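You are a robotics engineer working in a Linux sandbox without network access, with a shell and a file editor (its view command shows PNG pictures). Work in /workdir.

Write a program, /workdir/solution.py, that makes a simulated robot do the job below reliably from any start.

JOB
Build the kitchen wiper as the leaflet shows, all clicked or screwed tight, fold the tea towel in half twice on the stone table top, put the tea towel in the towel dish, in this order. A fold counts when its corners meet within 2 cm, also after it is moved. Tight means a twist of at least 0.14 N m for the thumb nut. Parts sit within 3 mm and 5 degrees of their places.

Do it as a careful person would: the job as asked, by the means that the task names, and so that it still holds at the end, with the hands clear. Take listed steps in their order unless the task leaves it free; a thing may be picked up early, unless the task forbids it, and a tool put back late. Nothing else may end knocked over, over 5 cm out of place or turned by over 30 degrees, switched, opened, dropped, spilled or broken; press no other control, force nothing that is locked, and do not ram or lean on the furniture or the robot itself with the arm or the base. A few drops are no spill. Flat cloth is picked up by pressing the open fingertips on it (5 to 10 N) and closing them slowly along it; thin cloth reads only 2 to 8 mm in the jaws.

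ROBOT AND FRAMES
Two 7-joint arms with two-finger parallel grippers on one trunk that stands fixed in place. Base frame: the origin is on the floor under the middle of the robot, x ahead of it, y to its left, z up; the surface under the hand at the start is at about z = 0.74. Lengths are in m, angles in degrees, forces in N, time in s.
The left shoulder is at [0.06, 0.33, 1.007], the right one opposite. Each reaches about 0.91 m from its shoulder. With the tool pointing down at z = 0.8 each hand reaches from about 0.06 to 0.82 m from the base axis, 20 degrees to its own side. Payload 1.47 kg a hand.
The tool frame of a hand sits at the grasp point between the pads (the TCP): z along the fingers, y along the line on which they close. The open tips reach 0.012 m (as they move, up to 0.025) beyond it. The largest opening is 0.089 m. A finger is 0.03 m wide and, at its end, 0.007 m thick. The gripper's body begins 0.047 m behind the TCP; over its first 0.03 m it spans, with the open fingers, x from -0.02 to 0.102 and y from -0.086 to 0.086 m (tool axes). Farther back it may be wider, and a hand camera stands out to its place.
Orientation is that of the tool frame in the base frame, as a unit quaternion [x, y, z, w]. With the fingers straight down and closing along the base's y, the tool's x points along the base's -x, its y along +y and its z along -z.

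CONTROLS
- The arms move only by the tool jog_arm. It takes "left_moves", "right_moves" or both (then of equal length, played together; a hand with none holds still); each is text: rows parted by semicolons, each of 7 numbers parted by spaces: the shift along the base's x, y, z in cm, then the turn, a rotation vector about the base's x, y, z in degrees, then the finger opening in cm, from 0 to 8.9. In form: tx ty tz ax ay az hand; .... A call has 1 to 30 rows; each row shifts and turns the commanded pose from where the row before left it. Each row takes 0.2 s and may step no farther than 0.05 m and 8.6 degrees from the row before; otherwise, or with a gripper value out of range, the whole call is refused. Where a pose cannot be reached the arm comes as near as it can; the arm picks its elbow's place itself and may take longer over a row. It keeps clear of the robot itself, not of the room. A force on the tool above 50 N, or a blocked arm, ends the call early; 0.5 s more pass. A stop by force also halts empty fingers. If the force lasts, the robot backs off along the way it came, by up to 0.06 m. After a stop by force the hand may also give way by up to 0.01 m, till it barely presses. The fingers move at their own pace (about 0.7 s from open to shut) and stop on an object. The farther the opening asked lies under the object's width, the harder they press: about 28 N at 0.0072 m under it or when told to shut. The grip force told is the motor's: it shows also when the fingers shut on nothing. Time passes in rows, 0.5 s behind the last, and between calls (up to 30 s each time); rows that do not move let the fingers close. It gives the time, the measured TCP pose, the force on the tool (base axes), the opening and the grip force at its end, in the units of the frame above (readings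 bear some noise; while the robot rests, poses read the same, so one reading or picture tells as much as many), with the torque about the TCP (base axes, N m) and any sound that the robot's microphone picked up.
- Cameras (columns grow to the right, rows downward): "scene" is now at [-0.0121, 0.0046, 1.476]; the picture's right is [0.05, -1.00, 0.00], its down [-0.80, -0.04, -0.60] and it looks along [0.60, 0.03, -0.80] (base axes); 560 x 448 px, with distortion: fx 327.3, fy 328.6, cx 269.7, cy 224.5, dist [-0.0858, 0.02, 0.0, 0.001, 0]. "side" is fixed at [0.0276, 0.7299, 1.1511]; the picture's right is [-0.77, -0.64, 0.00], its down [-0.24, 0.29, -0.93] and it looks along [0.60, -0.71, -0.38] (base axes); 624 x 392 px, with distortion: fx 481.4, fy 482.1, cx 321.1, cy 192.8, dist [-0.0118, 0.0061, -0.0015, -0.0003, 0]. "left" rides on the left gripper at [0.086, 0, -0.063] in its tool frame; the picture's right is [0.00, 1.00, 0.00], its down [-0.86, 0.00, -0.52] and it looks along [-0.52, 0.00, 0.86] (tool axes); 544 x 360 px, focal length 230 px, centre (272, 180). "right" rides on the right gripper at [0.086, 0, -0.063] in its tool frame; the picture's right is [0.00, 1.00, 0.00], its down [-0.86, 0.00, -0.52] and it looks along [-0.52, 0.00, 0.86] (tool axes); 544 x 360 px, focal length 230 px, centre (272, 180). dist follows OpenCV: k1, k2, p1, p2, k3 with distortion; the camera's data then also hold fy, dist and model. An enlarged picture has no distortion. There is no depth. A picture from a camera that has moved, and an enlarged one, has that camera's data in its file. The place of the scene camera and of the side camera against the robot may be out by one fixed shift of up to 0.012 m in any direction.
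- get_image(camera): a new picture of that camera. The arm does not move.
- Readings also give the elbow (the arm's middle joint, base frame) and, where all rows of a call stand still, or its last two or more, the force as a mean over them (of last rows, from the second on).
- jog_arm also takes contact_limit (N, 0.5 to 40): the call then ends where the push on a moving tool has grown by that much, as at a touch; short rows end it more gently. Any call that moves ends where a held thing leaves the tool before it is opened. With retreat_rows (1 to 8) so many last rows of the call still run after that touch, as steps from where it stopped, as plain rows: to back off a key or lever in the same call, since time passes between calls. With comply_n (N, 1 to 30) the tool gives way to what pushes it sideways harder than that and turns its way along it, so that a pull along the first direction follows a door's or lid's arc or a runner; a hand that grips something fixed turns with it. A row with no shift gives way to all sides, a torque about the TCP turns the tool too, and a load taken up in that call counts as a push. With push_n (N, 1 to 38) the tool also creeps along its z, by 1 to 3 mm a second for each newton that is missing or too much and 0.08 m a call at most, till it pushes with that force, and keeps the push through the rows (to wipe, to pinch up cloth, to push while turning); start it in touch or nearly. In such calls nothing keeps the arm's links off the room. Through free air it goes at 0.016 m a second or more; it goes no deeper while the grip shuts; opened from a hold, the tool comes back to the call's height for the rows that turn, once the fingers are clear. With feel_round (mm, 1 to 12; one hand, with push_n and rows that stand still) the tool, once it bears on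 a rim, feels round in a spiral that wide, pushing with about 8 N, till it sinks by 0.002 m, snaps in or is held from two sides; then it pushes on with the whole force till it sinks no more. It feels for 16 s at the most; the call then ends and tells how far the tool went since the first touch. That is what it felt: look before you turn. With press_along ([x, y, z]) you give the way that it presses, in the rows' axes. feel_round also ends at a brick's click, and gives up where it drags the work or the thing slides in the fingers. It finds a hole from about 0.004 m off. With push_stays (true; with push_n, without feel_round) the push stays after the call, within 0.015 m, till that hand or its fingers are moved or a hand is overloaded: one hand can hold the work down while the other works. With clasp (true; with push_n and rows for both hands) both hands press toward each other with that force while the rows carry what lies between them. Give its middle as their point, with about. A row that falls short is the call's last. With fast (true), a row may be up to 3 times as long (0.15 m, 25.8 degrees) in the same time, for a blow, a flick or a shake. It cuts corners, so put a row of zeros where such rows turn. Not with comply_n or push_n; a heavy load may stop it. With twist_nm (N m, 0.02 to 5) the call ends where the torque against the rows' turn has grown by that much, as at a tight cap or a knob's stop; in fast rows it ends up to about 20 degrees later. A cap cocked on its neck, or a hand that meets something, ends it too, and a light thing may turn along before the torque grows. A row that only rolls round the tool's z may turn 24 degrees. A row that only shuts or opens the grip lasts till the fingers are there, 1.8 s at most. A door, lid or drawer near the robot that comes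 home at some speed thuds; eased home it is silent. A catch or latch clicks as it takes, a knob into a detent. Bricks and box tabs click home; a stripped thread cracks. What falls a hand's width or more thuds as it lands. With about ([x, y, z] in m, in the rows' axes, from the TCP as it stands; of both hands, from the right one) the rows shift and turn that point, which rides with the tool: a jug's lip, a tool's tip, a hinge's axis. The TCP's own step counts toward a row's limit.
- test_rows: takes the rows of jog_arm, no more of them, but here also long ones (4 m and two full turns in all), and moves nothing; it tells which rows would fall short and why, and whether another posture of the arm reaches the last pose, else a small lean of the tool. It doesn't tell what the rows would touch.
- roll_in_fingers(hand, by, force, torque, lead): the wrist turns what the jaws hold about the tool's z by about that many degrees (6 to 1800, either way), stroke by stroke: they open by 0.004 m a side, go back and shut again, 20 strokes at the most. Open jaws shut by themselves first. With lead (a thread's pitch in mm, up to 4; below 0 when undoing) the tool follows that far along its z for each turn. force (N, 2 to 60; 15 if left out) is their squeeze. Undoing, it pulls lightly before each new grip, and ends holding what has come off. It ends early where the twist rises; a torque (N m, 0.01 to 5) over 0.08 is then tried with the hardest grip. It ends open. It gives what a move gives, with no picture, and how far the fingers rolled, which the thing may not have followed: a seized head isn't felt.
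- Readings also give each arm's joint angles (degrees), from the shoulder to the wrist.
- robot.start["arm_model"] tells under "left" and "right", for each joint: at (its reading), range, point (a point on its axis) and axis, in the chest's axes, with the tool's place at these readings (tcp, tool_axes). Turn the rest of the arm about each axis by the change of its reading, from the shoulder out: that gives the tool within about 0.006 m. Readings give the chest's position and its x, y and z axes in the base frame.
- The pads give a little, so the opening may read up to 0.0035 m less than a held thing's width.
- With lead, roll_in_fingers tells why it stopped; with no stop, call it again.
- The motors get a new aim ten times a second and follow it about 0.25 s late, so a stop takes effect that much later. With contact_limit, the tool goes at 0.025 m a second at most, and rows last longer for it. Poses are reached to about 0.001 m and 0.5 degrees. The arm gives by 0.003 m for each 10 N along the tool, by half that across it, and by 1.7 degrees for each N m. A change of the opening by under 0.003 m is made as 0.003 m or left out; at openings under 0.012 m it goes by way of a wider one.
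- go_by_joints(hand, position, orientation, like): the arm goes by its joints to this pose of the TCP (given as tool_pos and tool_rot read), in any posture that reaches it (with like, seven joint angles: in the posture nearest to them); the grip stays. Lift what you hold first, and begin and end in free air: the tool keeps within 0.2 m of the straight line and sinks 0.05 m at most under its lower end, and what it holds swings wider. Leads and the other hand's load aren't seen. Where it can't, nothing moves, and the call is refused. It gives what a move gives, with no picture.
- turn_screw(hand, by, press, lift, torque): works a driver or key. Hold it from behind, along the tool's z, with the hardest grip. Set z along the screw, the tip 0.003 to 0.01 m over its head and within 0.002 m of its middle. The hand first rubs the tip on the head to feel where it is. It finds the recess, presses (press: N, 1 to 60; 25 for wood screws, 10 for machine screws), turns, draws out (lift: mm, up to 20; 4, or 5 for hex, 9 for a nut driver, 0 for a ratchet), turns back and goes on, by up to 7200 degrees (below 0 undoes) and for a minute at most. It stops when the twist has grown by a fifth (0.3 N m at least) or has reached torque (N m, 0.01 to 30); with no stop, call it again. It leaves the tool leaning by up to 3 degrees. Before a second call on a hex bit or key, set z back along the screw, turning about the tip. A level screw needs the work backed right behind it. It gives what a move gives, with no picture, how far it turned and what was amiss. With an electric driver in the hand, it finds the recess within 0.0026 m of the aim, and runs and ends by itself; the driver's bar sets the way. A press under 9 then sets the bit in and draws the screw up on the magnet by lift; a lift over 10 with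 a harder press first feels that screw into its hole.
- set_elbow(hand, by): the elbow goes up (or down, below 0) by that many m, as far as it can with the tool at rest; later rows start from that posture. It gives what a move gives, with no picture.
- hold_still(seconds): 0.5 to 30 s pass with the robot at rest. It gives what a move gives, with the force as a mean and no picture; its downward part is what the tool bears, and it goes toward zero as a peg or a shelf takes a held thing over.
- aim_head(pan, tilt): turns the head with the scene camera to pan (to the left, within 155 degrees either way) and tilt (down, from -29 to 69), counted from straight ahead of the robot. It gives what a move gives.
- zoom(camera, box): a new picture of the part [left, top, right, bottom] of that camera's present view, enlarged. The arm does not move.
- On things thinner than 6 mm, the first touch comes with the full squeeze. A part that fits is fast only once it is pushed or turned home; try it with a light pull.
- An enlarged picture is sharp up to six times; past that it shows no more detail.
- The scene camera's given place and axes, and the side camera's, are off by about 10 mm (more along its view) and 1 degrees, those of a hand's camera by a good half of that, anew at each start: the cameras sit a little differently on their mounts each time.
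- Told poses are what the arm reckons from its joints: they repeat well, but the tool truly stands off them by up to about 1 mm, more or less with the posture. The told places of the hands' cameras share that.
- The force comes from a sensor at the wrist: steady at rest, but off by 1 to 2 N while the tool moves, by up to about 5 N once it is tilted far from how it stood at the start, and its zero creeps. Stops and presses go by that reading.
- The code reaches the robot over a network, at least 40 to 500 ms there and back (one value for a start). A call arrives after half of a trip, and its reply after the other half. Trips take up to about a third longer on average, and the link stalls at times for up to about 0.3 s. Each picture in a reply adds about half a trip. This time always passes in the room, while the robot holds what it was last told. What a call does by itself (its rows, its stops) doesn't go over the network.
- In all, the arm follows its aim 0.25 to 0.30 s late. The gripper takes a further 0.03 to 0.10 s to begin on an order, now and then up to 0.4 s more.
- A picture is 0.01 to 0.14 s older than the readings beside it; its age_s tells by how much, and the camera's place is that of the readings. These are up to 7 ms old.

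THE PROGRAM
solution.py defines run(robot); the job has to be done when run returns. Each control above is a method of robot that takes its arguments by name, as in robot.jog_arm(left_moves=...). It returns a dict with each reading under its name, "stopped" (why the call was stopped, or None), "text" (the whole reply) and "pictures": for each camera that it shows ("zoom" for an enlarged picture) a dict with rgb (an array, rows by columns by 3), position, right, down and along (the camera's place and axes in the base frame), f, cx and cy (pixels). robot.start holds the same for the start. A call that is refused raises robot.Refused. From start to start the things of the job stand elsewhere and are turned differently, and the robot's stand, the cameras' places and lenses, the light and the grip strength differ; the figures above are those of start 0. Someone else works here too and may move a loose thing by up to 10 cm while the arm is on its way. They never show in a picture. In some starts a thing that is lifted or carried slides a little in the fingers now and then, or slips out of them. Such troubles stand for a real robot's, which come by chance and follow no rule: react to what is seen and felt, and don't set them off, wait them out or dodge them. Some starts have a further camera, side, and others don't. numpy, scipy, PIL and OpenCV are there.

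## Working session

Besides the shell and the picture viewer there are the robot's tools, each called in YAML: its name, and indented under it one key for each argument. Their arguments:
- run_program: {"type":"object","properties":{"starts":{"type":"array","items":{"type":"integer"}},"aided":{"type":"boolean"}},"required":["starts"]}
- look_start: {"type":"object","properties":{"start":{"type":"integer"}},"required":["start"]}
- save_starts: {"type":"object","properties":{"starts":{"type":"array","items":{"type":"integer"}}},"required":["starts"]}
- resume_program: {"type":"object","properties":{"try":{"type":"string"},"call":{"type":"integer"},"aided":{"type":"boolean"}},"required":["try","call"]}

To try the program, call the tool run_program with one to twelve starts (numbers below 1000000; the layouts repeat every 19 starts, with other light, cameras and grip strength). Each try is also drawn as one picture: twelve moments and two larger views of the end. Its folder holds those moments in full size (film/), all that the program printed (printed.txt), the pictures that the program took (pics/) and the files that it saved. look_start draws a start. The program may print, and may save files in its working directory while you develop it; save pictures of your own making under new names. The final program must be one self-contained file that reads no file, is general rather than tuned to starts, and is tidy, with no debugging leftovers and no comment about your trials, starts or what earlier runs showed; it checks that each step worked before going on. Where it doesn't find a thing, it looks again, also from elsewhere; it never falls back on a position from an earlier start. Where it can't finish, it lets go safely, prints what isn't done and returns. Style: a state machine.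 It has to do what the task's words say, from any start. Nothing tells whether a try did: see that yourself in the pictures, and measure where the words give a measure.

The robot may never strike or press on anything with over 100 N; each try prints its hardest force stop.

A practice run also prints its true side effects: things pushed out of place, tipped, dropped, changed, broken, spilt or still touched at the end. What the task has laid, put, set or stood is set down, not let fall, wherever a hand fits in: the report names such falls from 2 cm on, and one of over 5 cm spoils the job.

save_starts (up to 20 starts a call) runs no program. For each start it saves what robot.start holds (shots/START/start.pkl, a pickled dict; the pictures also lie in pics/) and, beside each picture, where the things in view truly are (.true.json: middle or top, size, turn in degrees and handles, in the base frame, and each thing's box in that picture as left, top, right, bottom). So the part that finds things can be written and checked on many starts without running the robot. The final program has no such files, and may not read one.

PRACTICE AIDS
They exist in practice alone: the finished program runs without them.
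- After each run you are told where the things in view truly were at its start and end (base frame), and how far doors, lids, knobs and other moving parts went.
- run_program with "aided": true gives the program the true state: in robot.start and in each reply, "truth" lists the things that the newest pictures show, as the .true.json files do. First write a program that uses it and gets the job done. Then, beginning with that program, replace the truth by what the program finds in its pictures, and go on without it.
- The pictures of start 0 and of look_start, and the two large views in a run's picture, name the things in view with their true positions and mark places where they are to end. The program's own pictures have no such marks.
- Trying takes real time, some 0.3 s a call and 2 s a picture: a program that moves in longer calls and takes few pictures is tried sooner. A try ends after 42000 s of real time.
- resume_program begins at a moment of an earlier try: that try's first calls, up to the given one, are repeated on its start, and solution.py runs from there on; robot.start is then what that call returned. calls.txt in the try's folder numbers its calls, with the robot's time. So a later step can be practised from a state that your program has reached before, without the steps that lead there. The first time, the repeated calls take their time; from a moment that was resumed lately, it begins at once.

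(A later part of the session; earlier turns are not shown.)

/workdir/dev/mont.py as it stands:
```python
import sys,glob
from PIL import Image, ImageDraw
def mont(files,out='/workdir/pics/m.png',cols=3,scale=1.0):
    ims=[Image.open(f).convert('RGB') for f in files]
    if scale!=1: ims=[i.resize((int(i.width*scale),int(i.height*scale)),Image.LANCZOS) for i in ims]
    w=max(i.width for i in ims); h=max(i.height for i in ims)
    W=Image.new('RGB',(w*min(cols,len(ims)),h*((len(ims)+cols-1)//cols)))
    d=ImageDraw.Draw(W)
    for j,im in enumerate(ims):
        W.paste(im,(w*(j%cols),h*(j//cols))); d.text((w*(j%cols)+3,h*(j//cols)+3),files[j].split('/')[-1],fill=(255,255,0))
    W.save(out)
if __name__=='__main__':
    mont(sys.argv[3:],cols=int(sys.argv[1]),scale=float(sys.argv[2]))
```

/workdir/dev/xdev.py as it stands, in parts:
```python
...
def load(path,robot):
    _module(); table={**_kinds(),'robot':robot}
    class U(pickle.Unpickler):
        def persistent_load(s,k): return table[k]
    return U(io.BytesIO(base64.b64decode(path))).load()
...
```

View /workdir/pics/m.png

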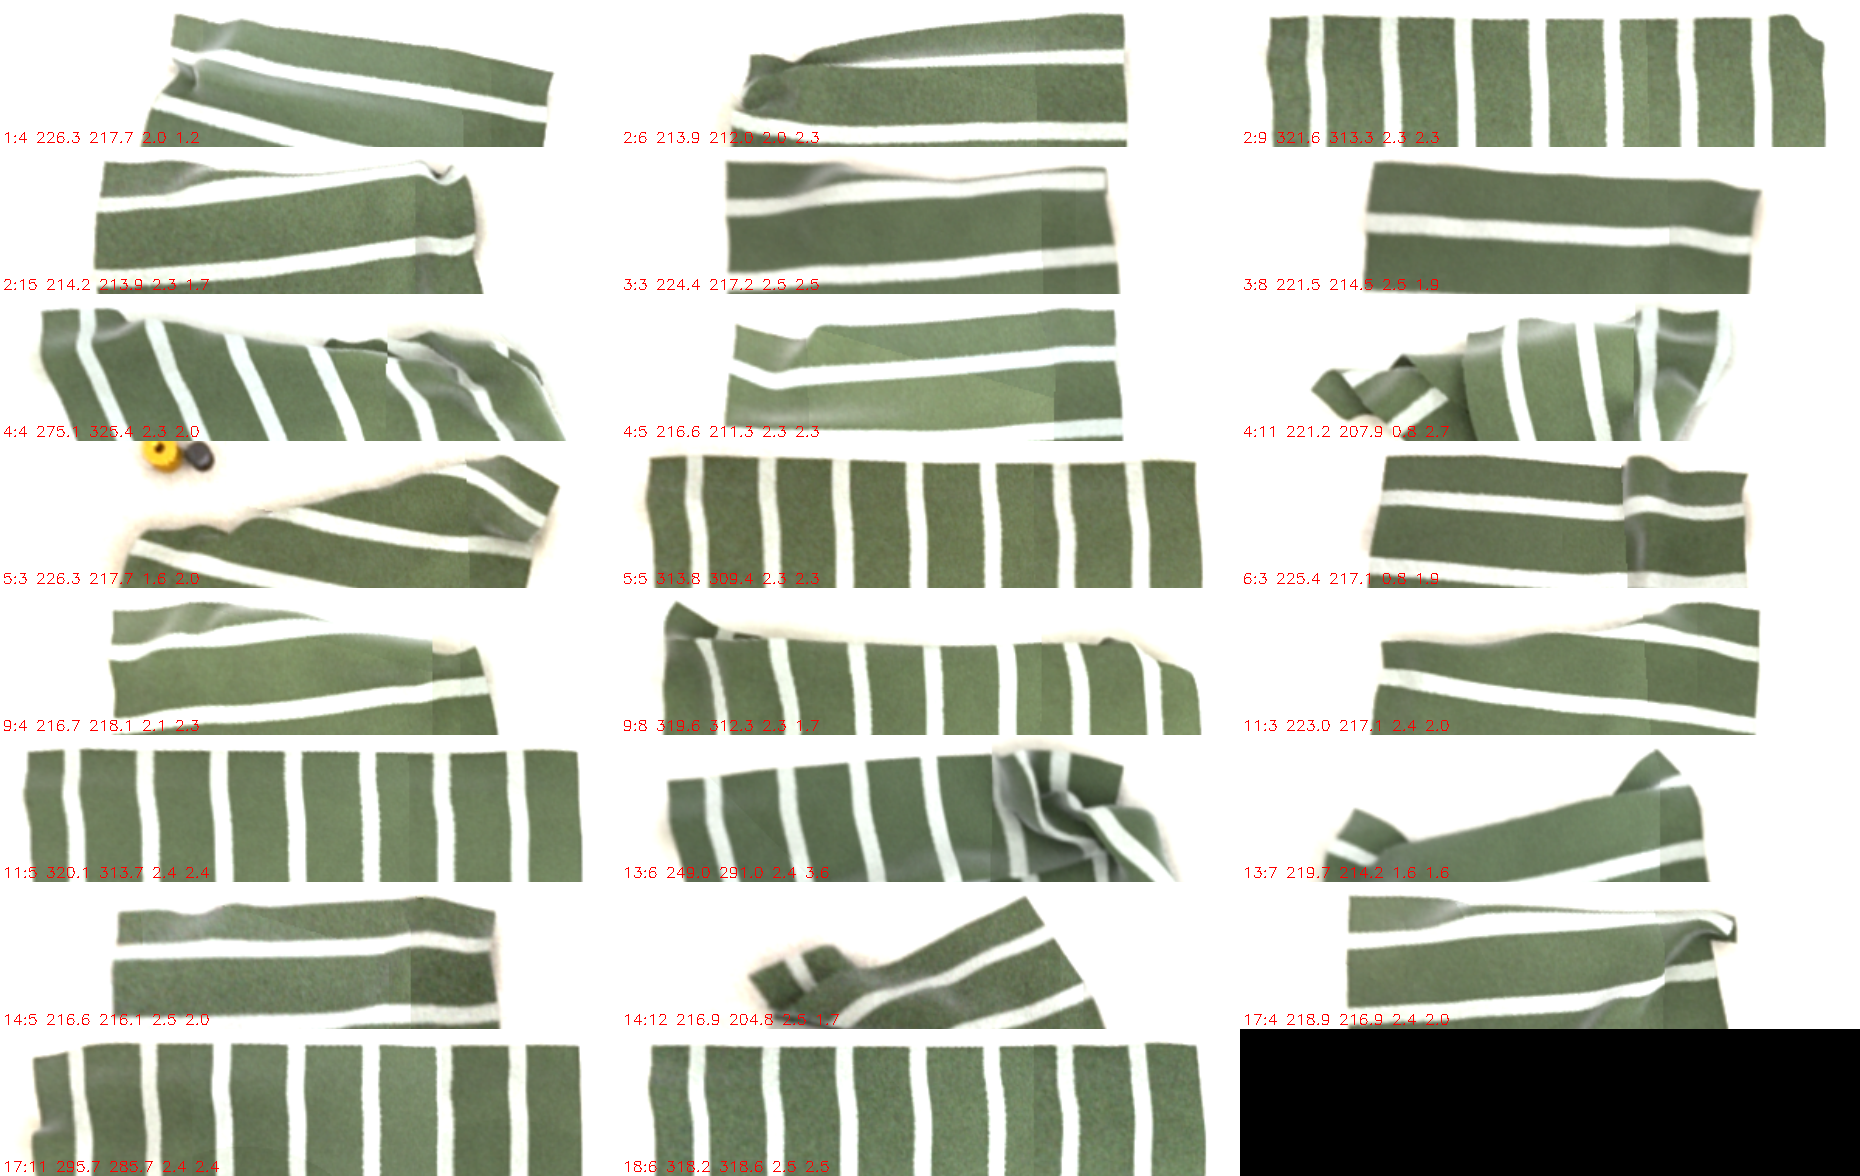

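```bash
cd /workdir/dev; R=../runs/066_start; python3 mont.py 7 0.57 ${R}9/s0[4-9]_seen.png ${R}9/s1[0-3]_seen.png ${R}13/s0[7-9]_seen.png ${R}13/s1[12]_seen.png ${R}4/s0[89]_seen.png ${R}14/s0[89]_seen.png ${R}5/s0[89]_seen.png; grep -e '^  [let]' ${R}9/log.txt | cut -c1-130 | tail -22
```

```text
  edges [(1.8, True, 0.224), (0.91, False, 0.245), (0.56, False, 0.216)]
  tug [ 0.7461 -0.2793  0.741 ] [ 0.7331 -0.2004  0.741 ]
  edges [(2.28, True, 0.258), (0.76, False, 0.226)]
  tow [ 0.6583 -0.217   0.741 ] [0.5903 0.0752 0.741 ] 0.0 0.048
  edges [(2.28, True, 0.258), (0.79, False, 0.226), (0.63, False, 0.177)]
  lay [ 0.688 -0.     0.747] 0 -3 tried 4
  tautened (3, 0)
  edges [(1.79, True, 0.259), (0.87, False, 0.557), (0.32, False, 0.305)]
  tow [0.7208 0.0137 0.741 ] [ 0.7327 -0.196   0.741 ] -45.56919862433348 0.329
  edges [(2.04, False, 0.356), (1.96, True, 0.258), (1.29, False, 0.553)]
  tow [ 0.5331 -0.1598  0.741 ] [ 0.4423 -0.0814  0.741 ] -26.162608399242878 0.039
  edges [(2.21, False, 0.352), (0.6, True, 0.514)]
  lay [ 0.613 -0.     0.747] 0 -28 tried 0
  tautened (3, 0)
  tautened (3, 0)
  edges [(1.68, True, 0.206), (1.02, False, 0.379), (0.33, False, 0.3), (0.23, False, 0.219)]
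  tow [0.4611 0.0803 0.741 ] [0.4182 0.1223 0.741 ] 0.0 0.231
  edges [(0.65, True, 0.216), (0.55, False, 0.338), (0.48, False, 0.351), (0.26, False, 0.243)]
  tow [0.4262 0.11   0.741 ] [0.4046 0.1308 0.741 ] 0.0 0.217
  edges [(1.76, True, 0.216), (1.14, False, 0.339), (0.99, False, 0.325)]
  tow [0.6058 0.153  0.741 ] [0.6354 0.1484 0.741 ] -6.231335299042534 0.246
```

View /workdir/pics/m.png

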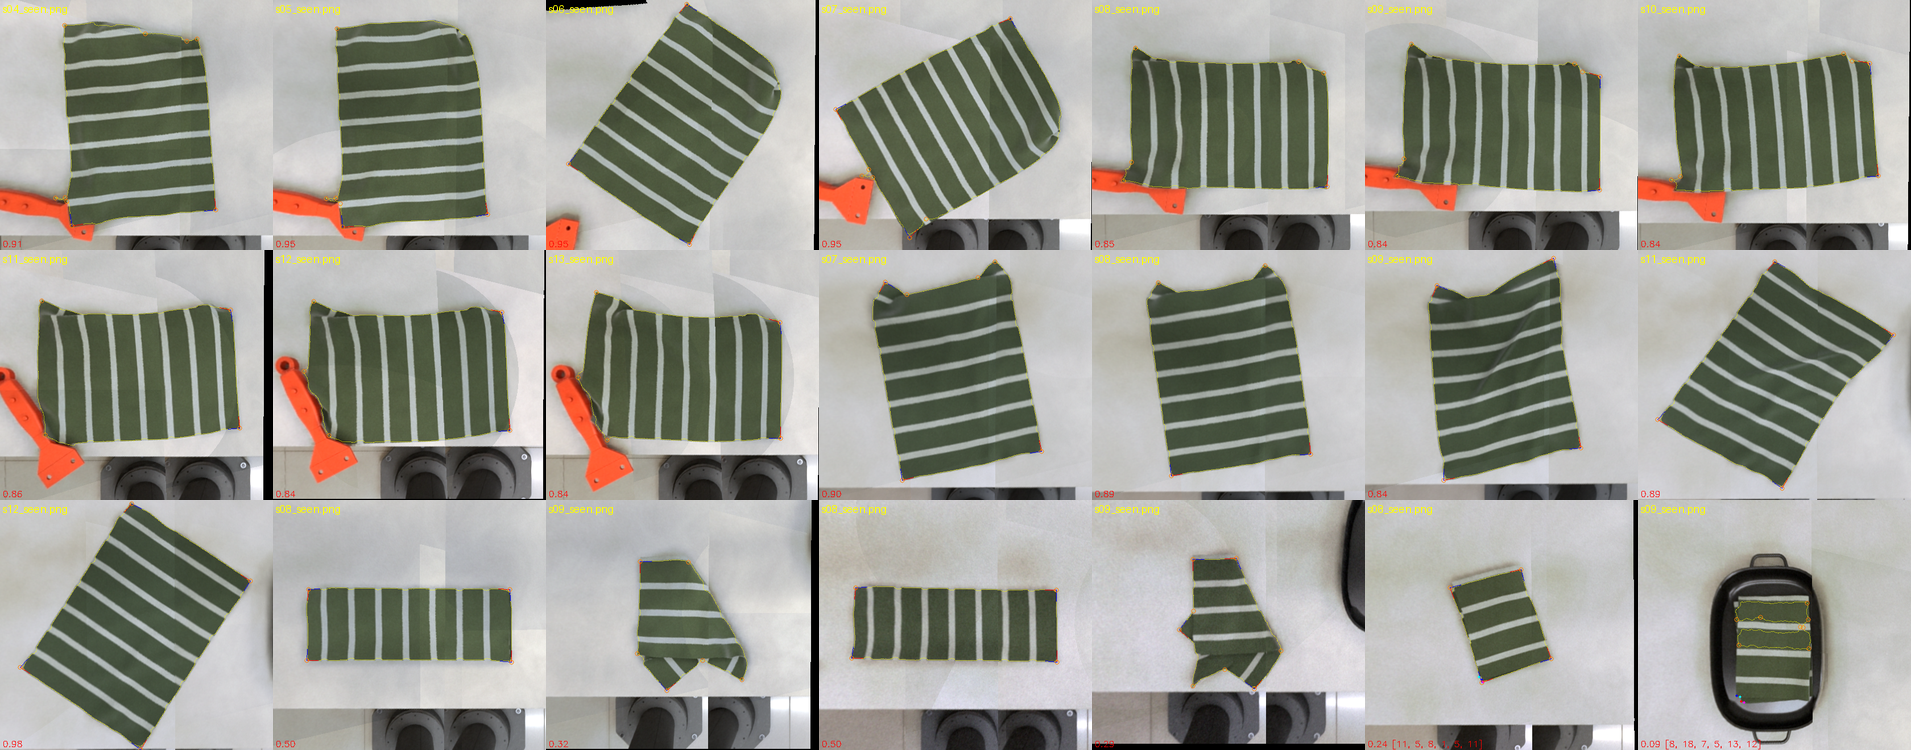

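```bash
cd /workdir/runs; for s in 4 14; do echo == $s; awk '/STATE fold_crosswise/{f=1} /STATE recover/{f=0} f' 066_start$s/log.txt | grep -v -e zoom -e get_image | sed 's/Tz [-0-9.]* //; s/stopped in row//' | cut -c1-175; done; for s in 1 3 5 6 11 13 17 18; do echo -n "$s: "; awk '/STATE fold_crosswise/{f=1} /STATE find_dish/{f=0} f' 066_start$s/log.txt | grep -o -e ' g [0-9.]*' -e 'haul \[.*' | uniq | tr '\n' ' ' | sed 's/ g 0.0/ /g'; echo; done
```

```text
== 4
STATE fold_crosswise 12 
  haul [ 0.602 -0.1    0.754] 0 180 270 117
338 t696.1 jog_ r 14  [ 0.485  -0.0023  0.821 ] y179.8 l11.9 F [ 0.1  0.  -0.1] g 0.0499 0.1 J-2/43 
  hover 0.005
340 t697.7 jog_ r 1  [ 0.4855 -0.003   0.7806] y179.7 l12.1 F [-0.4  0.7  0.2] g 0.0499 0.0 J1/40 
341 t698.8 jog_ r 2  [ 0.4855 -0.0024  0.7806] y179.5 l12.1 F [ 0.1  0.1 -0.2] g 0.0499 0.0 J1/40 
342 t700.6 jog_ r 4 {'contact_limit': 3} [ 0.4859 -0.0017  0.7679] y179.5 l12.0 F [0.2 0.2 0.9] g 0.0499 0.4 J2/38  4 (right hand): TOUCH
343 t702.0 jog_ r 3 {'push_n': 10} [ 0.4867 -0.001   0.7673] y179.7 l12.1 F [-1.7 -1.  10.1] g 0.0507 1.7 J3/38 
  uneven 0.25 [0.9908 1.073  1.0446]
344 t711.4 jog_ r 11 {'push_n': 10} [ 0.4874 -0.0007  0.7694] y179.4 l12.1 F [-1.  -0.3 10.3] g 0.0047 3.6 J2/38 
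345 t712.9 jog_ r 1  [ 0.4858 -0.0027  0.7698] y179.5 l12.0 F [0.1 0.  0.4] g 0.002 27.7 J2/38 
346 t713.9 jog_ r 1  [ 0.4875 -0.0007  0.7755] y179.5 l12.0 F [-0.1  0.2 -0.3] g 0.002 27.6 J2/38 
347 t715.3 jog_ r 1  [ 0.4874 -0.0007  0.7754] y179.5 l12.0 F [ 0.   0.2 -0.3] g 0.0499 0.1 J2/38 
348 t716.3 jog_ r 1  [ 0.4869 -0.0013  0.8053] y179.5 l12.0 F [ 0.2  0.2 -0.2] g 0.0499 0.1 J-0/42 
349 t717.6 jog_ r 2  [ 0.531  -0.0019  0.7945] y179.7 l0.1 F [-0.1 -0.1 -0.2] g 0.0499 0.0 J-1/43 
350 t719.5 jog_ r 5 {'contact_limit': 5} [ 0.5312 -0.0024  0.7693] y179.7 l0.2 F [ 0.1  0.2 -0.3] g 0.0499 0.2 J0/40 
351 t720.9 jog_ r 1  [ 0.5313 -0.0025  0.7702] y179.7 l0.2 F [-0.1  0.3 -0.4] g 0.002 28.0 J0/41 
352 t727.7 jog_ r 30  [ 0.3644 -0.0998  0.9956] y-89.9 l29.7 F [-0.3  0.1 -0.3] g 0.002 27.9 J-48/87 
353 t729.5 jog_ r 5  [ 0.3644 -0.0997  0.9955] y-90.1 l29.7 F [-0.1  0.3 -0.6] g 0.002 27.9 J-48/87 
355 t732.7 jog_ r 9  [ 0.3638 -0.1001  0.7994] y-89.8 l30.0 F [-0.4  0.  -0.4] g 0.002 27.5 J-30/63 
356 t737.7 jog_ r 21  [ 0.6017 -0.0997  0.7998] y-89.8 l30.0 F [-0.2  0.4 -0.2] g 0.002 28.2 J3/43 
358 t739.9 jog_ r 2 {'contact_limit': 4} [ 0.6137 -0.1011  0.7798] y-89.7 l27.4 F [-0.4  0.  -0.1] g 0.002 27.6 J2/42 
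360 t741.5 jog_ r 1  [ 0.6137 -0.1011  0.7798] y-89.7 l27.4 F [-0.2  0.1  0. ] g 0.014 0.1 J2/42 
361 t744.5 jog_ r 4  [ 0.6274 -0.1005  0.8109] y-89.8 l26.8 F [ 0.1  0.7 -0.2] g 0.014 0.1 J22/-21 
362 t745.4 jog_ r 4  [ 0.6276 -0.1016  0.811 ] y-89.9 l26.9 F [-0.1  0.3 -0.1] g 0.014 0.1 J22/-21 right hand out of reach, approached as far as the arm can: row 1 (row 1: the
CHECKPOINT 362 find_dish
STATE find_dish 12 
363 t752.4 jog_ r 30  [ 0.6197 -0.5478  1.0293] y90.1 l13.5 F [0.3 0.4 0.1] g 0.0889 0.0 J36/-75 
364 t753.4 jog_ r 1  [ 0.6197 -0.5478  1.0294] y90.2 l13.4 F [0.1 0.3 0.1] g 0.0889 0.1 J36/-75 
SETBACK the right hand did not get where it was sent
CHECKPOINT 364 recover
== 14
STATE fold_crosswise 12 
  haul [ 0.602 -0.1    0.754] 0 179 270 117
354 t595.4 jog_ r 14  [0.4871 0.002  0.8206] y178.7 l11.9 F [-0.1 -0.4  0.2] g 0.0501 0.1 J-1/43 
  hover 0.0
356 t596.5 jog_ r 1  [0.4861 0.001  0.7805] y178.6 l11.9 F [ 0.  -0.4  0.3] g 0.0501 0.1 J2/39 
357 t597.5 jog_ r 2  [0.4863 0.001  0.7809] y178.6 l11.9 F [-0.1 -0.4  0.2] g 0.0501 0.1 J2/39 
358 t599.0 jog_ r 4 {'contact_limit': 3} [0.4868 0.001  0.7676] y178.6 l11.9 F [ 0.  -0.3  1.5] g 0.0501 0.5 J3/38  4 (right hand): TOUCH
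359 t600.2 jog_ r 3 {'push_n': 10} [0.4875 0.002  0.7671] y178.7 l12.1 F [-1.8 -1.8  9.6] g 0.0504 1.8 J3/37 
  uneven 0.36 [0.9172 0.6778 0.7911]
360 t608.0 jog_ r 11 {'push_n': 10} [0.4885 0.0021 0.7693] y178.8 l12.2 F [-0.5 -0.6 10.2] g 0.0064 4.3 J3/37 
361 t609.4 jog_ r 1  [0.4869 0.0002 0.7696] y178.8 l12.1 F [ 0.2 -0.4  1.1] g 0.002 28.2 J3/38 
362 t610.2 jog_ r 1  [0.4881 0.0019 0.7755] y178.8 l12.1 F [-0.1 -0.3  0.1] g 0.002 28.0 J3/38 
363 t611.4 jog_ r 1  [0.4879 0.002  0.7755] y178.8 l12.1 F [-0.1 -0.3  0. ] g 0.0504 0.0 J3/38 
364 t612.2 jog_ r 1  [0.4873 0.0021 0.8048] y178.8 l12.1 F [ 0.  -0.5 -0.1] g 0.0504 0.0 J0/41 
365 t613.2 jog_ r 2  [0.531  0.0009 0.7939] y178.4 l0.4 F [0.  0.  0.3] g 0.0504 0.1 J-0/42 
366 t614.8 jog_ r 5 {'contact_limit': 5} [0.5331 0.0002 0.7694] y178.9 l0.0 F [-0.1  0.   0.3] g 0.0504 0.0 J1/40 
367 t620.5 jog_ r 1  [0.5321 0.0001 0.7693] y178.9 l0.0 F [0.1 0.  0.1] g 0.0025 7.1 J1/40 
368 t627.1 jog_ r 30  [ 0.3651 -0.1003  0.9953] y-90.0 l29.9 F [0.2 0.2 0. ] g 0.0025 7.1 J-48/86 
369 t628.7 jog_ r 5  [ 0.365  -0.1002  0.9953] y-90.0 l29.8 F [0.2 0.3 0.1] g 0.0025 7.1 J-48/86 
371 t631.2 jog_ r 9  [ 0.3645 -0.1     0.7997] y-89.8 l30.0 F [ 0.   0.2 -0.1] g 0.0025 6.9 J-30/63 
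372 t636.1 jog_ r 21  [ 0.6022 -0.1002  0.7993] y-90.0 l29.9 F [-0.2  0.1 -0.2] g 0.0025 6.6 J3/43 
374 t637.8 jog_ r 2 {'contact_limit': 4} [ 0.6146 -0.1003  0.7804] y-90.2 l27.1 F [-0.1  0.4  0.4] g 0.0025 7.2 J2/42 
376 t638.9 jog_ r 1  [ 0.6146 -0.1003  0.7804] y-90.2 l27.1 F [0.1 0.5 0.6] g 0.0143 0.2 J2/42 
377 t641.0 jog_ r 4  [ 0.6289 -0.1021  0.8102] y-90.2 l26.7 F [0.2 0.2 0.2] g 0.0143 0.1 J14/22 
378 t641.8 jog_ r 4  [ 0.6288 -0.1018  0.8105] y-90.2 l26.7 F [0.  0.1 0.3] g 0.0143 0.0 J14/22 right hand out of reach, approached as far as the arm can: row 1 (row 1: the ar
CHECKPOINT 378 find_dish
STATE find_dish 12 
379 t648.4 jog_ r 30  [ 0.6143 -0.529   1.0291] y90.2 l0.4 F [0.1 0.  0.1] g 0.0888 0.1 J-10/-13 
SETBACK the right hand did not get where it was sent
CHECKPOINT 379 recover
1: haul [ 0.652 -0.1    0.754] 0 180 270 118  5  508  06  18  6  588  068  504  048  168 
3: haul [ 0.502 -0.1    0.754] 0 180 270 113  499  508  505  508  077  043  499  047  167 
5: haul [ 0.502 -0.1    0.754] 0 180 270 113  499  507  062  059  179  597  608  062  043  499  047  043  164 
6: haul [ 0.45  -0.1    0.754] 0 180 270 111  5  505  043  041  5  043  041  159 
11: haul [ 0.452 -0.1    0.754] 0 180 270 112  5  508  06  18  596  608  044  04  5  044  164 
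13: haul [ 0.6   -0.1    0.754] 0 181 270 116  5  508  504  508  044  496  044  164 
17: haul [ 0.6   -0.1    0.754] 0 180 270 116  5  504  508  06  056  176  6  608  06  044  504  048  044  164 
18: haul [ 0.502 -0.1    0.754] 0 180 270 113  5  508  05  047  169  601  605  612  061  043  5  047  043  166 
```

```bash
cd /workdir; cd runs; for s in 066_start{4,14,1,3,5,6,11,13,17,18} 063_start{0,7,8,15,18}; do echo -n "$s: "; grep -B3 -m1 "STATE fold_crosswise" $s/log.txt | grep size | tr '\n' ' '; awk '/STATE fold_crosswise/{f=1} /STATE find_dish/{f=0} f' $s/log.txt | grep -m2 -e "push_n" -e uneven | sed 's/.*} //; s/ y1.*F//; s/Tz.*//; s/uneven \([-0-9.]*\).*/u \1/' | tr '\n' ' '; echo; done; grep -n "def towel_mask" -A22 ../dev/p*.py | cut -d- -f3-; grep -n '"green"' ../dev/p2*.py
```

```text
066_start4:   size [357.2426 124.014  360.3687 126.8154] [ 0.4867 -0.001   0.7673] [-1.7 -1.  10.1]    u 0.25 
066_start14:   size [356.5882 123.9888 355.3706 127.2413] [0.4875 0.002  0.7671] [-1.8 -1.8  9.6]    u 0.36 
066_start1:   size [355.722  126.6843 355.9135 127.7422] [0.5044 0.0011 0.7668] y-179.8 l12.1 F [-1.5 -1.2 10.6]    u 0.21 
066_start3:   size [355.7283 125.8802 351.2858 126.1494] [0.489  0.0013 0.7663] [-2.4 -0.5 10.3]    u 0.8 
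066_start5:   size [354.775  126.5471 354.7904 126.8041] [0.4871 0.0039 0.767 ] y-179.5 l12.1 F [-1.9 -1.1 10.2]    u 0.11 
066_start6:   size [356.3955 126.8705 352.0157 124.0014] [0.4823 0.0004 0.7669] y-180.0 l11.9 F [-1.3 -1.8  9.4]    u 0.33 
066_start11:   size [355.54   124.8697 357.5078 127.4148] [0.4672 0.0027 0.7668] [-1.3 -0.2  9.9]    u 0.31 
066_start13:   size [353.6255 126.3912 358.8887 124.065 ] [0.4806 0.0039 0.7669] y-178.8 l12.2 F [-0.7 -1.  10.9]    u 0.47 
066_start17:   size [356.4952 125.5734 354.2175 127.3505] [ 0.4805 -0.0007  0.766 ] [-0.5 -0.5  9.6]    u 0.49 
066_start18:   size [356.1102 125.4628 354.5803 127.2583] [0.49   0.0008 0.7665] y-180.0 l12.2 F [-2.4 -0.9 10.5]    u 0.23 
063_start0:   size [356.4366 127.2254 353.7413 125.674 ] [ 0.4764 -0.0004  0.7664] y-172.2 l12.0 F [-2.  -1.3 11. ]    u 0.43 
063_start7:   size [356.1773 126.0934 357.411  126.3209] [0.49   0.0009 0.7668] y-176.5 l12.2 F [-1.3  0.2  9.8]    u 0.29 
063_start8:   size [354.2428 129.36   355.9884 123.6123] [0.48   0.0027 0.7667] y-171.4 l12.2 F [-2.7 -0.6 10.5]    u 0.07 
063_start15:   size [357.1372 127.0254 351.9754 125.4418] [ 0.4878 -0.0026  0.7669] y-172.7 l12.0 F [-0.9 -0.6  9.3]    u 0.43 
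063_start18:   size [354.5884 126.4266 356.1422 125.0417] [ 0.4782 -0.0029  0.7667] [-1.8  0.7 10.7]    u -0.16 
../dev/p4_bench.py:123:def towel_mask(plan, dark_ground=np.False_):
    """The green of the towel, together with the pale stripes and the shadows in it."""
    green = cv2.medianBlur(plan.mask("green").astype(np.uint8), int(5 * MM / plan.step) | 1)
    green = np.any([np.zeros_like(green), *blobs(green, 0.00012 / plan.step ** 2)], axis=0)
    dull = plan.mask("dull") & ~dark_ground & (ndimage.distance_transform_edt(~green) < 0.025 / plan.step)
    cloth = cv2.morphologyEx((dull | green).astype(np.uint8), cv2.MORPH_CLOSE, disc(0.009 / plan.step))
    return np.any([np.zeros_like(dull), *blobs(ndimage.binary_fill_holes(cloth), 0.001 / plan.step ** 2)], axis=0)


def carved(views, mask_of, levels, bench, step=4 * MM):
    """The points at these heights that lie within a thing's outline in nearly all views."""
    points = []
    for level in levels:
        plans = [Plan(view, (bench.front - 0.01, TABLE_LOW[1]), TABLE_HIGH, TABLE_Z + level, step, bench.blinds) for view in views]
        inside = np.sum([mask_of(plan) & plan.seen for plan in plans], axis=0)
        seen = np.sum([plan.seen for plan in plans], axis=0)
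        solid = cv2.morphologyEx(((inside >= 2) & (inside >= 0.8 * seen)).astype(np.uint8), cv2.MORPH_OPEN, disc(1))
        patches = blobs(solid, 0.001 / step ** 2)
        if patches:
            points.append(plans[0].points(max(patches, key=np.sum)))
    return np.vstack([np.zeros((0, 3)), *points])
```

```bash
cd /workdir/runs; grep -E '^(22[0-8]) t' 066_start17/log.txt | cut -c1-300; grep -E '^(30[5-9]|31[0-3]) t' 066_start5/log.txt | cut -c1-150; cd ../dev; sed -n '/^def colour_mask/,/^$/p;/^COLOURS/,/^}/p' p2_vision.py; grep -n green p2_vision.py p3_parts.py; sed -n '/^class Plan/,/^class [A-OQ-Z]/p' p2_vision.py; python3 - <<'E'
import numpy as np,glob
for f in ['066_start5/s09','066_start6/s08','066_start3/s13','066_start1/s11','066_start13/s16','066_start17/s16','066_start18/s11','066_start11/s10']:
    try: z=np.load('/workdir/runs/'+f+'_plan.npz')
    except Exception as e: print(f,'none'); continue
    c=z['colour']/160.; m=z['mask']&(c.max(2)<0.7); v=c[m]; print(f,np.median(v,0).round(3),np.percentile(v[:,1]/v[:,0],[10,50,90]).round(2),np.percentile(v[:,1]/v[:,2],[10,50,90]).round(2))
E
```

```text
221 t422.0 jog_ r 6  [0.5424 0.0281 1.0597] y89.9 l8.4 F [-0.1  0.6  0.4] Tz -0.04 g 0.0888 0.0 J35/2 
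225 t427.5 jog_ r 18  [ 0.4735 -0.1301  0.8202] y-154.2 l0.1 F [0.1 0.5 0.3] Tz 0.0 g 0.0 22.5 J19/7 
227 t432.3 jog_ l 20  [ 0.7424 -0.0845  0.826 ] y149.0 l30.1 F [ 0.  -0.2 -0.2] Tz 0.01 g 0.0 16.2 J29/4 
305 t574.0 jog_ l 4  [0.4445 0.1569 0.8245] y90.0 l45.1 F [ 0.3  0.2 -0.8] Tz -0.02 g 0.0144 0.0 J35/-8 
305 t574.0 jog_ r 4  [ 0.4443 -0.1572  0.8245] y-90.1 l44.9 F [-1.5 -0.4 -0.9] Tz 0.03 g 0.0144 0.1 J113/-88 
306 t577.2 jog_ l 13  [0.3592 0.4202 1.051 ] y99.8 l0.3 F [ 0.2  0.  -0.4] Tz 0.01 g 0.0144 0.1 J40/-39 
307 t583.9 jog_ r 30  [ 0.3607 -0.4512  1.0513] y99.8 l0.5 F [ 0.1  0.  -0.4] Tz 0.0 g 0.0144 0.1 J66/-48 
308 t585.0 jog_ r 2  [ 0.3608 -0.4508  1.0511] y100.0 l0.3 F [ 0.1  0.  -0.4] Tz 0.0 g 0.0144 0.0 J67/-48 
309 t587.9 jog_ r 11  [ 0.5276 -0.1208  1.0614] y89.8 l0.2 F [ 0.   0.  -0.8] Tz 0.0 g 0.0889 0.0 J136/-92 
313 t590.2 jog_ r 6  [0.5216 0.0455 1.0611] y89.8 l1.4 F [-0.4  0.   0.1] Tz -0.02 g 0.0889 0.1 J175/-92 right hand out of reach, approached as far as
p2_vision.py:9:# Mixes of red, green and blue that are high on a part and low round it. The table is (1, 1, 1).
p2_vision.py:92:        red, green, blue = pixels.T
p2_vision.py:93:        stone = (abs(red / green - 1.05) < 0.14) & (abs(blue / green - 0.89) < 0.13) & (green > 60)
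p3_parts.py:249:        red, green, blue = np.moveaxis(self.raw, -1, 0)
p3_parts.py:250:        stone = self.seen & (green > 0.62) & (abs(red - green) < 0.08) & (abs(blue - green + 0.03) < 0.1)
p3_parts.py:276:        red, green, blue = np.moveaxis(self.colour, -1, 0)
p3_parts.py:278:            found = (red - green > 0.3) & (green - blue < 0.28) & (red > 1.45 * green)
p3_parts.py:280:            found = (green - blue > 0.28) & (red > 0.97 * green)
p3_parts.py:282:            found = blue - red > 0.09 + 0.05 * green
p3_parts.py:283:        elif colour == "green":
p3_parts.py:284:            found = (green - red > 0.055 * (green + 0.1)) & (green - blue > 0.11 * (green + 0.1)) & (green < 0.8)
p3_parts.py:286:            found = (green < 0.68) & (red < green + 0.06)
p3_parts.py:288:            found = (self.colour.max(axis=2) < 0.58) & (red < green + 0.1) & (blue > 0.8 * green)
p3_parts.py:366:        red, green, _ = view.colour[rows, columns].T
p3_parts.py:367:        return np.mean((red - green) / (red + green + 0.1)) if len(rows) else np.nan
066_start5/s09 [0.438 0.469 0.35 ] [1.06 1.08 1.1 ] [1.31 1.36 1.4 ]
066_start6/s08 [0.412 0.456 0.344] [1.07 1.09 1.12] [1.29 1.33 1.37]
066_start3/s13 [0.431 0.475 0.362] [1.08 1.1  1.12] [1.26 1.3  1.35]
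066_start1/s11 [0.425 0.469 0.362] [1.08 1.1  1.12] [1.27 1.31 1.37]
066_start13/s16 [0.412 0.469 0.356] [1.1  1.13 1.15] [1.26 1.31 1.36]
066_start17/s16 [0.431 0.475 0.369] [1.08 1.1  1.12] [1.26 1.3  1.37]
066_start18/s11 [0.425 0.481 0.362] [1.09 1.12 1.16] [1.25 1.32 1.38]
066_start11/s10 [0.45  0.488 0.369] [1.08 1.1  1.11] [1.3  1.33 1.38]
```

```bash
cd /workdir/dev; sed -n 232,300p p3_parts.py; cat > /tmp/c.py <<'E'
import numpy as np,glob,cv2
from scipy import ndimage
H=np.zeros((2,300,400)); out=[]
for d in sorted(glob.glob('/workdir/runs/066_start*')):
    med=[]
    for f in sorted(glob.glob(d+'/s*_plan.npz')):
        z=np.load(f); c=cv2.blur(z['colour']/160.,(3,3)); r,g,b=np.moveaxis(c,-1,0); u,v=(g-r)/(g+.1),(g-b)/(g+.1)
        ins=ndimage.binary_erosion(z['mask'],iterations=4)&(g<0.6); o=~ndimage.binary_dilation(z['mask'],iterations=6)&z['seen']&(g<0.8)
        if f.endswith('start5/s09_plan.npz'): o[:]=0
        med.append(round(float(np.median(u[ins]))*1000))
        for k,m in enumerate((ins,o)): H[k]+=np.histogram2d(u[m],v[m],(300,400),((-.15,.25),(-.15,.4)))[0]
    print(d[-7:],med)
im=np.zeros((300,400,3),np.uint8); im[...,1]=np.clip(np.log1p(H[0])*30,0,255); im[...,2]=np.clip(np.log1p(H[1])*30,0,255)
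im=cv2.resize(im,None,fx=2,fy=2); Y=lambda u:int((u+.15)/.4*600); X=lambda v:int((v+.15)/.55*800)
for u in(0,.055): cv2.line(im,(0,Y(u)),(800,Y(u)),(255,200,200))
for v in(0,.11,.2): cv2.line(im,(X(v),0),(X(v),600),(255,200,200))
cv2.imwrite('/workdir/pics/m.png',im)
E
python3 /tmp/c.py
```

```text
            cv2.fillConvexPoly(free, np.clip(view.hull(blind), -2e4, 2e4).astype(np.int32), 0)
        rays = points - view.camera.pos
        self.slant = np.hypot(rays[..., 0], rays[..., 1]) / -rays[..., 2]
        self.seen = (self.slant < 2.2) & (cv2.remap(free, u, v, cv2.INTER_LINEAR) == 255)
        shrink = max(0.5, 0.4 * step / view.pixel_size(view.on_level(view.size / 2, z)))
        self.raw = cv2.remap(cv2.GaussianBlur(view.colour, (0, 0), shrink), u, v, cv2.INTER_LINEAR)
        self.colour = self.raw / self.bare_top()

    def take_in(self, other):
        """Take over what another plan of the same area shows from more nearly above."""
        better = other.seen & (~self.seen | (other.slant < self.slant))
        for layer in ("raw", "colour", "slant", "seen"):
            getattr(self, layer)[better] = getattr(other, layer)[better]
        return self

    def bare_top(self):
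        """The colour that the table top has at each place, shadows included."""
        red, green, blue = np.moveaxis(self.raw, -1, 0)
        stone = self.seen & (green > 0.62) & (abs(red - green) < 0.08) & (abs(blue - green + 0.03) < 0.1)
        size = (int(0.07 / self.step) | 1,) * 2
        weight = stone.astype(np.float32)
        total = cv2.blur(self.raw * weight[..., None], size)
        return (total + 0.02) / (cv2.blur(weight, size)[..., None] + 0.02)

    def point(self, column, row):
        return np.array([*(self.low + self.step * np.array([row, column])), self.z])

    def points(self, mask):
        return np.c_[self.low + self.step * np.argwhere(mask), np.full(int(mask.sum()), self.z)]

    def pixels(self, points):
        return ((np.asarray(points)[..., :2] - self.low) / self.step)[..., ::-1]

    def under(self, points):
        """The mask of what lies under the convex hull of the points."""
        hull = cv2.convexHull(self.pixels(points).round().astype(np.int32))
        return cv2.fillConvexPoly(np.zeros(self.seen.shape, np.uint8), hull, 1) > 0

    def sample(self, mask, points):
        """A mask's values at these points; it is empty beyond the plan."""
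        columns, rows = np.moveaxis(self.pixels(points), -1, 0)
        return ndimage.map_coordinates(mask, [rows, columns], order=0)

    def mask(self, colour):
        red, green, blue = np.moveaxis(self.colour, -1, 0)
        if colour == "red":
            found = (red - green > 0.3) & (green - blue < 0.28) & (red > 1.45 * green)
        elif colour == "yellow":
            found = (green - blue > 0.28) & (red > 0.97 * green)
        elif colour == "blue":
            found = blue - red > 0.09 + 0.05 * green
        elif colour == "green":
            found = (green - red > 0.055 * (green + 0.1)) & (green - blue > 0.11 * (green + 0.1)) & (green < 0.8)
        elif colour == "dull":
            found = (green < 0.68) & (red < green + 0.06)
        elif colour == "black":
            found = (self.colour.max(axis=2) < 0.58) & (red < green + 0.1) & (blue > 0.8 * green)
        else:
            found = self.white_rings()
        return found & self.seen

    def white_rings(self):
        """Discs round the places where a bright ring encloses a darker hole."""
        light = self.colour[..., 2] * 0.5 + self.colour[..., 1] * 0.5
        scale = MM / self.step
        hole, inner, outer = (np.pad(disc(r * scale), math.ceil(10 * scale) - math.ceil(r * scale))
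                              .astype(np.float32) for r in (3, 6, 10))
        band = (outer - inner) / (outer - inner).sum()
        rim = cv2.filter2D(light, -1, band)
_start1 [69, 80, 69, 77, 79, 77, 77, 84, 86, 87, 79]
start11 [71, 72, 74, 74, 74, 73, 75, 79, 78, 72]
start13 [87, 87, 91, 84, 90, 94, 92, 94, 95, 94, 94, 95, 92, 98, 102, 93]
start14 [64, 65, 68, 69, 73, 72, 73, 76, 76, 82, 78, 71, 70]
start17 [73, 73, 78, 77, 78, 78, 78, 77, 77, 77, 79, 78, 81, 82, 83, 76]
start18 [84, 86, 91, 92, 93, 93, 92, 96, 97, 97, 93]
_start2 [63, 65, 63, 66, 66, 67, 68, 67, 68, 68, 67, 68, 67, 68, 68]
_start3 [73, 73, 81, 81, 81, 80, 80, 81, 80, 81, 84, 81, 78]
_start4 [65, 68, 73, 73, 70, 69, 70, 76, 75, 75, 73]
_start5 [60, 58, 63, 63, 62, 62, 64, 66, 61]
_start6 [68, 71, 75, 75, 75, 78, 77, 72]
_start9 [63, 65, 63, 63, 63, 65, 63, 66, 64, 66, 64, 63, 64]
```

View /workdir/pics/m.png

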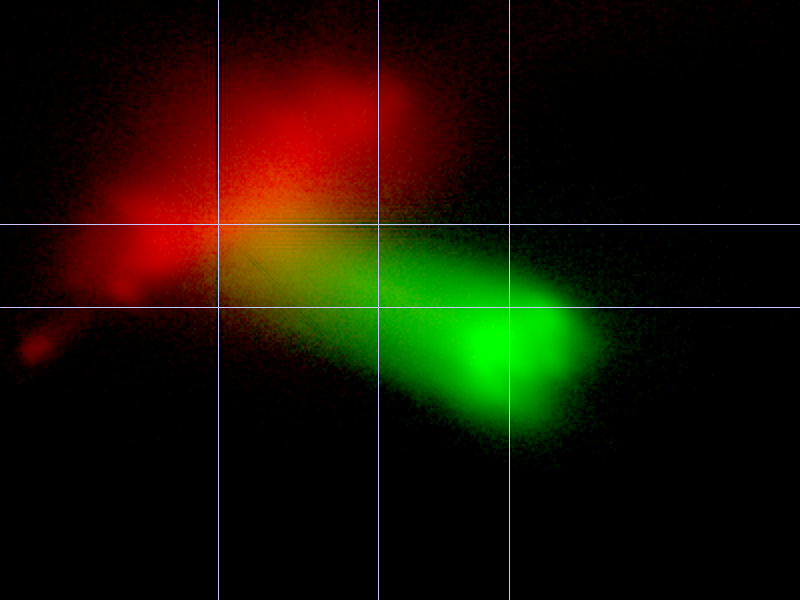

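```bash
cd /workdir/runs; for s in 1 3 4 5 6 11 13 14 17 18; do echo "== $s"; grep -e '^  slack' -e '^  tautened' -e '^  lay' 066_start$s/log.txt | uniq | sed 's/  slack //; s/  tautened/ T/; s/  lay.*\] \([-0-9]*\) \([-0-9]*\).*/ LAY\1(\2)/; s/\.[0-9],/,/g; s/, /,/g' | awk '/^\[/{printf "\n%s",$0; next}{printf "%s",$0}' | tail -n +2; echo; done; grep -e "RESULT seen" 066_start{3,5,6,18}/log.txt | grep -e 'open 0.[52]' -e 'open 0.49' | sed 's/.log.*open//; s/merits.*true//' | tail -16
```

```text
== 1
[9,20,-9,50,6,51.7] [0.82,0,0.86,0.4]
[4,-3,5,4,4,4.9] [0.85,0.87,0.91,0.85]
[5,-3,3,3,3,3.6] [0.85,0.76,0.92,0.9] T (0,1)
[2,-3,3,1,1,2.8] [0.93,0.79,0.93,0.91] LAY-180(-22)
== 3
[4,-0,-0,33,22,8.2] [0,0.83,0.72,0.88] T (3,0)
[6,0,2,25,18,7.6] [0,0.37,0.67,0.86] T (3,0)
[2,13,-0,34,21,18.6] [0,0,0.79,0.92]
[3,14,-1,35,22,19.5] [0,0,0.72,0.92]
[50,15,27,0,28,43.8] [0.92,0,0,0.23] LAY0(125)
[2,7,-5,10,9,3.7] [0.79,0.89,0.39,0.89] T (3,0)
[2,8,-3,7,7,4.7] [0.79,0.56,0.58,0.81] T (1,2)
[3,2,-3,6,4,3.4] [0.89,0.85,0.85,0.79] LAY180(-88)
== 4
[10,8,-0,4,3,12.6] [0.84,0.36,0.86,0.88] T (0,1)
[3,8,-1,3,4,6.6] [0.88,0.75,0.88,0.82] T (1,2)
[2,4,0,5,6,3.8] [0.91,0,0.85,0.9] LAY-180(88) LAY0(-37)
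== 5
[63,121,151,49,93,115.2] [0,0,0,0.82] T (2,3)
[32,117,152,13,41,123.8] [0.74,0,0,0.6] LAY0(114)
[7,0,9,-4,15,-3.6] [0.67,0.49,0.55,0.75] T (0,2)
[5,-1,4,-5,0,3.0] [0.71,0.58,0,0.77] LAY-180(0)
== 6
[24,8,-1,11,11,18.3] [0.67,0.83,0.86,0.92] T (0,1)
[1,9,-3,4,-1,11.5] [0.94,0.83,0.81,0.92] T (1,2)
[1,5,-0,6,-2,12.6] [0.95,0,0.88,0.91] LAY180(-87)
== 11
[14,56,-4,8,8,52.0] [0.68,0.35,0.76,0.94] T (1,2)
[0,68,1,8,4,63.2] [0.61,0.39,0.54,0.92] LAY0(96)
[4,-1,10,-2,11,-1.1] [0.92,0.63,0.93,0.93] T (2,3)
[7,-0,0,-1,6,-1.5] [0.93,0.61,0.88,0.92] T (0,1)
[3,-0,3,-3,6,-3.2] [0,0.68,0.86,0.9] LAY-180(0)
== 13
[38,7,2,34,26,32.6] [0,0,0.88,0.91] T (0,1)
[26,42,4,47,51,39.2] [0,0,0.91,0.92] T (0,2)
[42,15,5,19,2,56.6] [0.77,0.31,0,0.92]
[15,59,4,20,2,78.6] [0.71,0,0,0.92]
[8,12,2,24,-2,39.8] [0.58,0.82,0.43,0.87] T (1,3)
[3,9,-3,3,6,4.3] [0.97,0.79,0.69,0.4]
[6,-3,4,3,4,4.8] [0.82,0,0.89,0.96] LAY-180(-22)
== 14
[8,8,-3,15,11,12.0] [0.38,0,0.68,0.75] T (3,0)
[10,5,-2,7,0,14.9] [0.64,0.31,0.53,0.8] T (0,1)
[1,8,-2,5,0,10.2] [0,0.56,0.64,0.79] LAY-180(88) LAY0(-63)
[89,84,-3,21,65,79.5] [0.61,0,0,0.72]
== 17
[17,1,-1,50,39,14.4] [0,0,0.88,0.95] T (3,0)
[6,9,1,35,30,11.1] [0,0,0.92,0.85]
[7,13,1,28,25,14.3] [0,0,0.86,0.85]
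[14,6,0,29,26,12.4] [0,0.28,0.91,0.83] T (3,0)
[6,13,2,22,21,12.7] [0,0,0.91,0.85] T (3,0)
[1,15,-0,37,22,21.5] [0,0,0,0.88]
[12,9,-0,36,21,23.5] [0.75,0,0.88,0.9] LAY0(50)
[5,13,5,-3,7,8.0] [0.94,0.53,0.91,0.91] T (1,2)
[4,0,4,-2,6,-0.5] [0.94,0.78,0,0.89] LAY-180(0)
== 18
[51,93,68,1,38,117.1] [0.84,0,0.21,0.72] T (1,3)
[35,12,53,13,48,22.6] [0.91,0.24,0.35,0.87] T (2,3)
[36,17,49,6,35,32.9] [0.92,0.25,0.74,0.56] LAY0(69)
[7,-2,4,-1,1,5.9] [0.82,0.68,0.76,0.89] T (0,1)
[3,-2,5,-0,-0,6.2] [0.89,0,0.77,0.92] LAY-180(-1)
066_start3 0.50/0.55  [4, 2, 352, 354, 354, 352] top 10
066_start3 0.24/0.27  [4, 3, 6, 3, 4, 7] top 14
066_start3 0.24/0.27  [3, 15, 5, 11, 3, 12] top 24
066_start5 0.49/0 merits [0.83, 0.56]
066_start5 0.50/0.54  [1, 3, 355, 352, 354, 353] top 10
066_start5 0.24/0.27  [11, 5, 8, 1, 5, 11] top 15
066_start6 0.49/0.51  [3, 3, 354, 354, 356, 352] top 11
066_start6 0.26/0.27  [3, 5, 4, 9, 4, 8] top 15
066_start6 0.25/0.26  [13, 5, 9, 6, 5, 11] top 25
066_start18 0.50/0.53  [4, 5, 354, 351, 354, 351] top 11
066_start18 0.25/0.27  [7, 3, 12, 12, 13, 13] top 18
066_start18 0.24/0.28  [3, 5, 9, 4, 6, 6] top 13
066_start18 0.24/0.26  [2, 4, 5, 4, 5, 6] top 19
```

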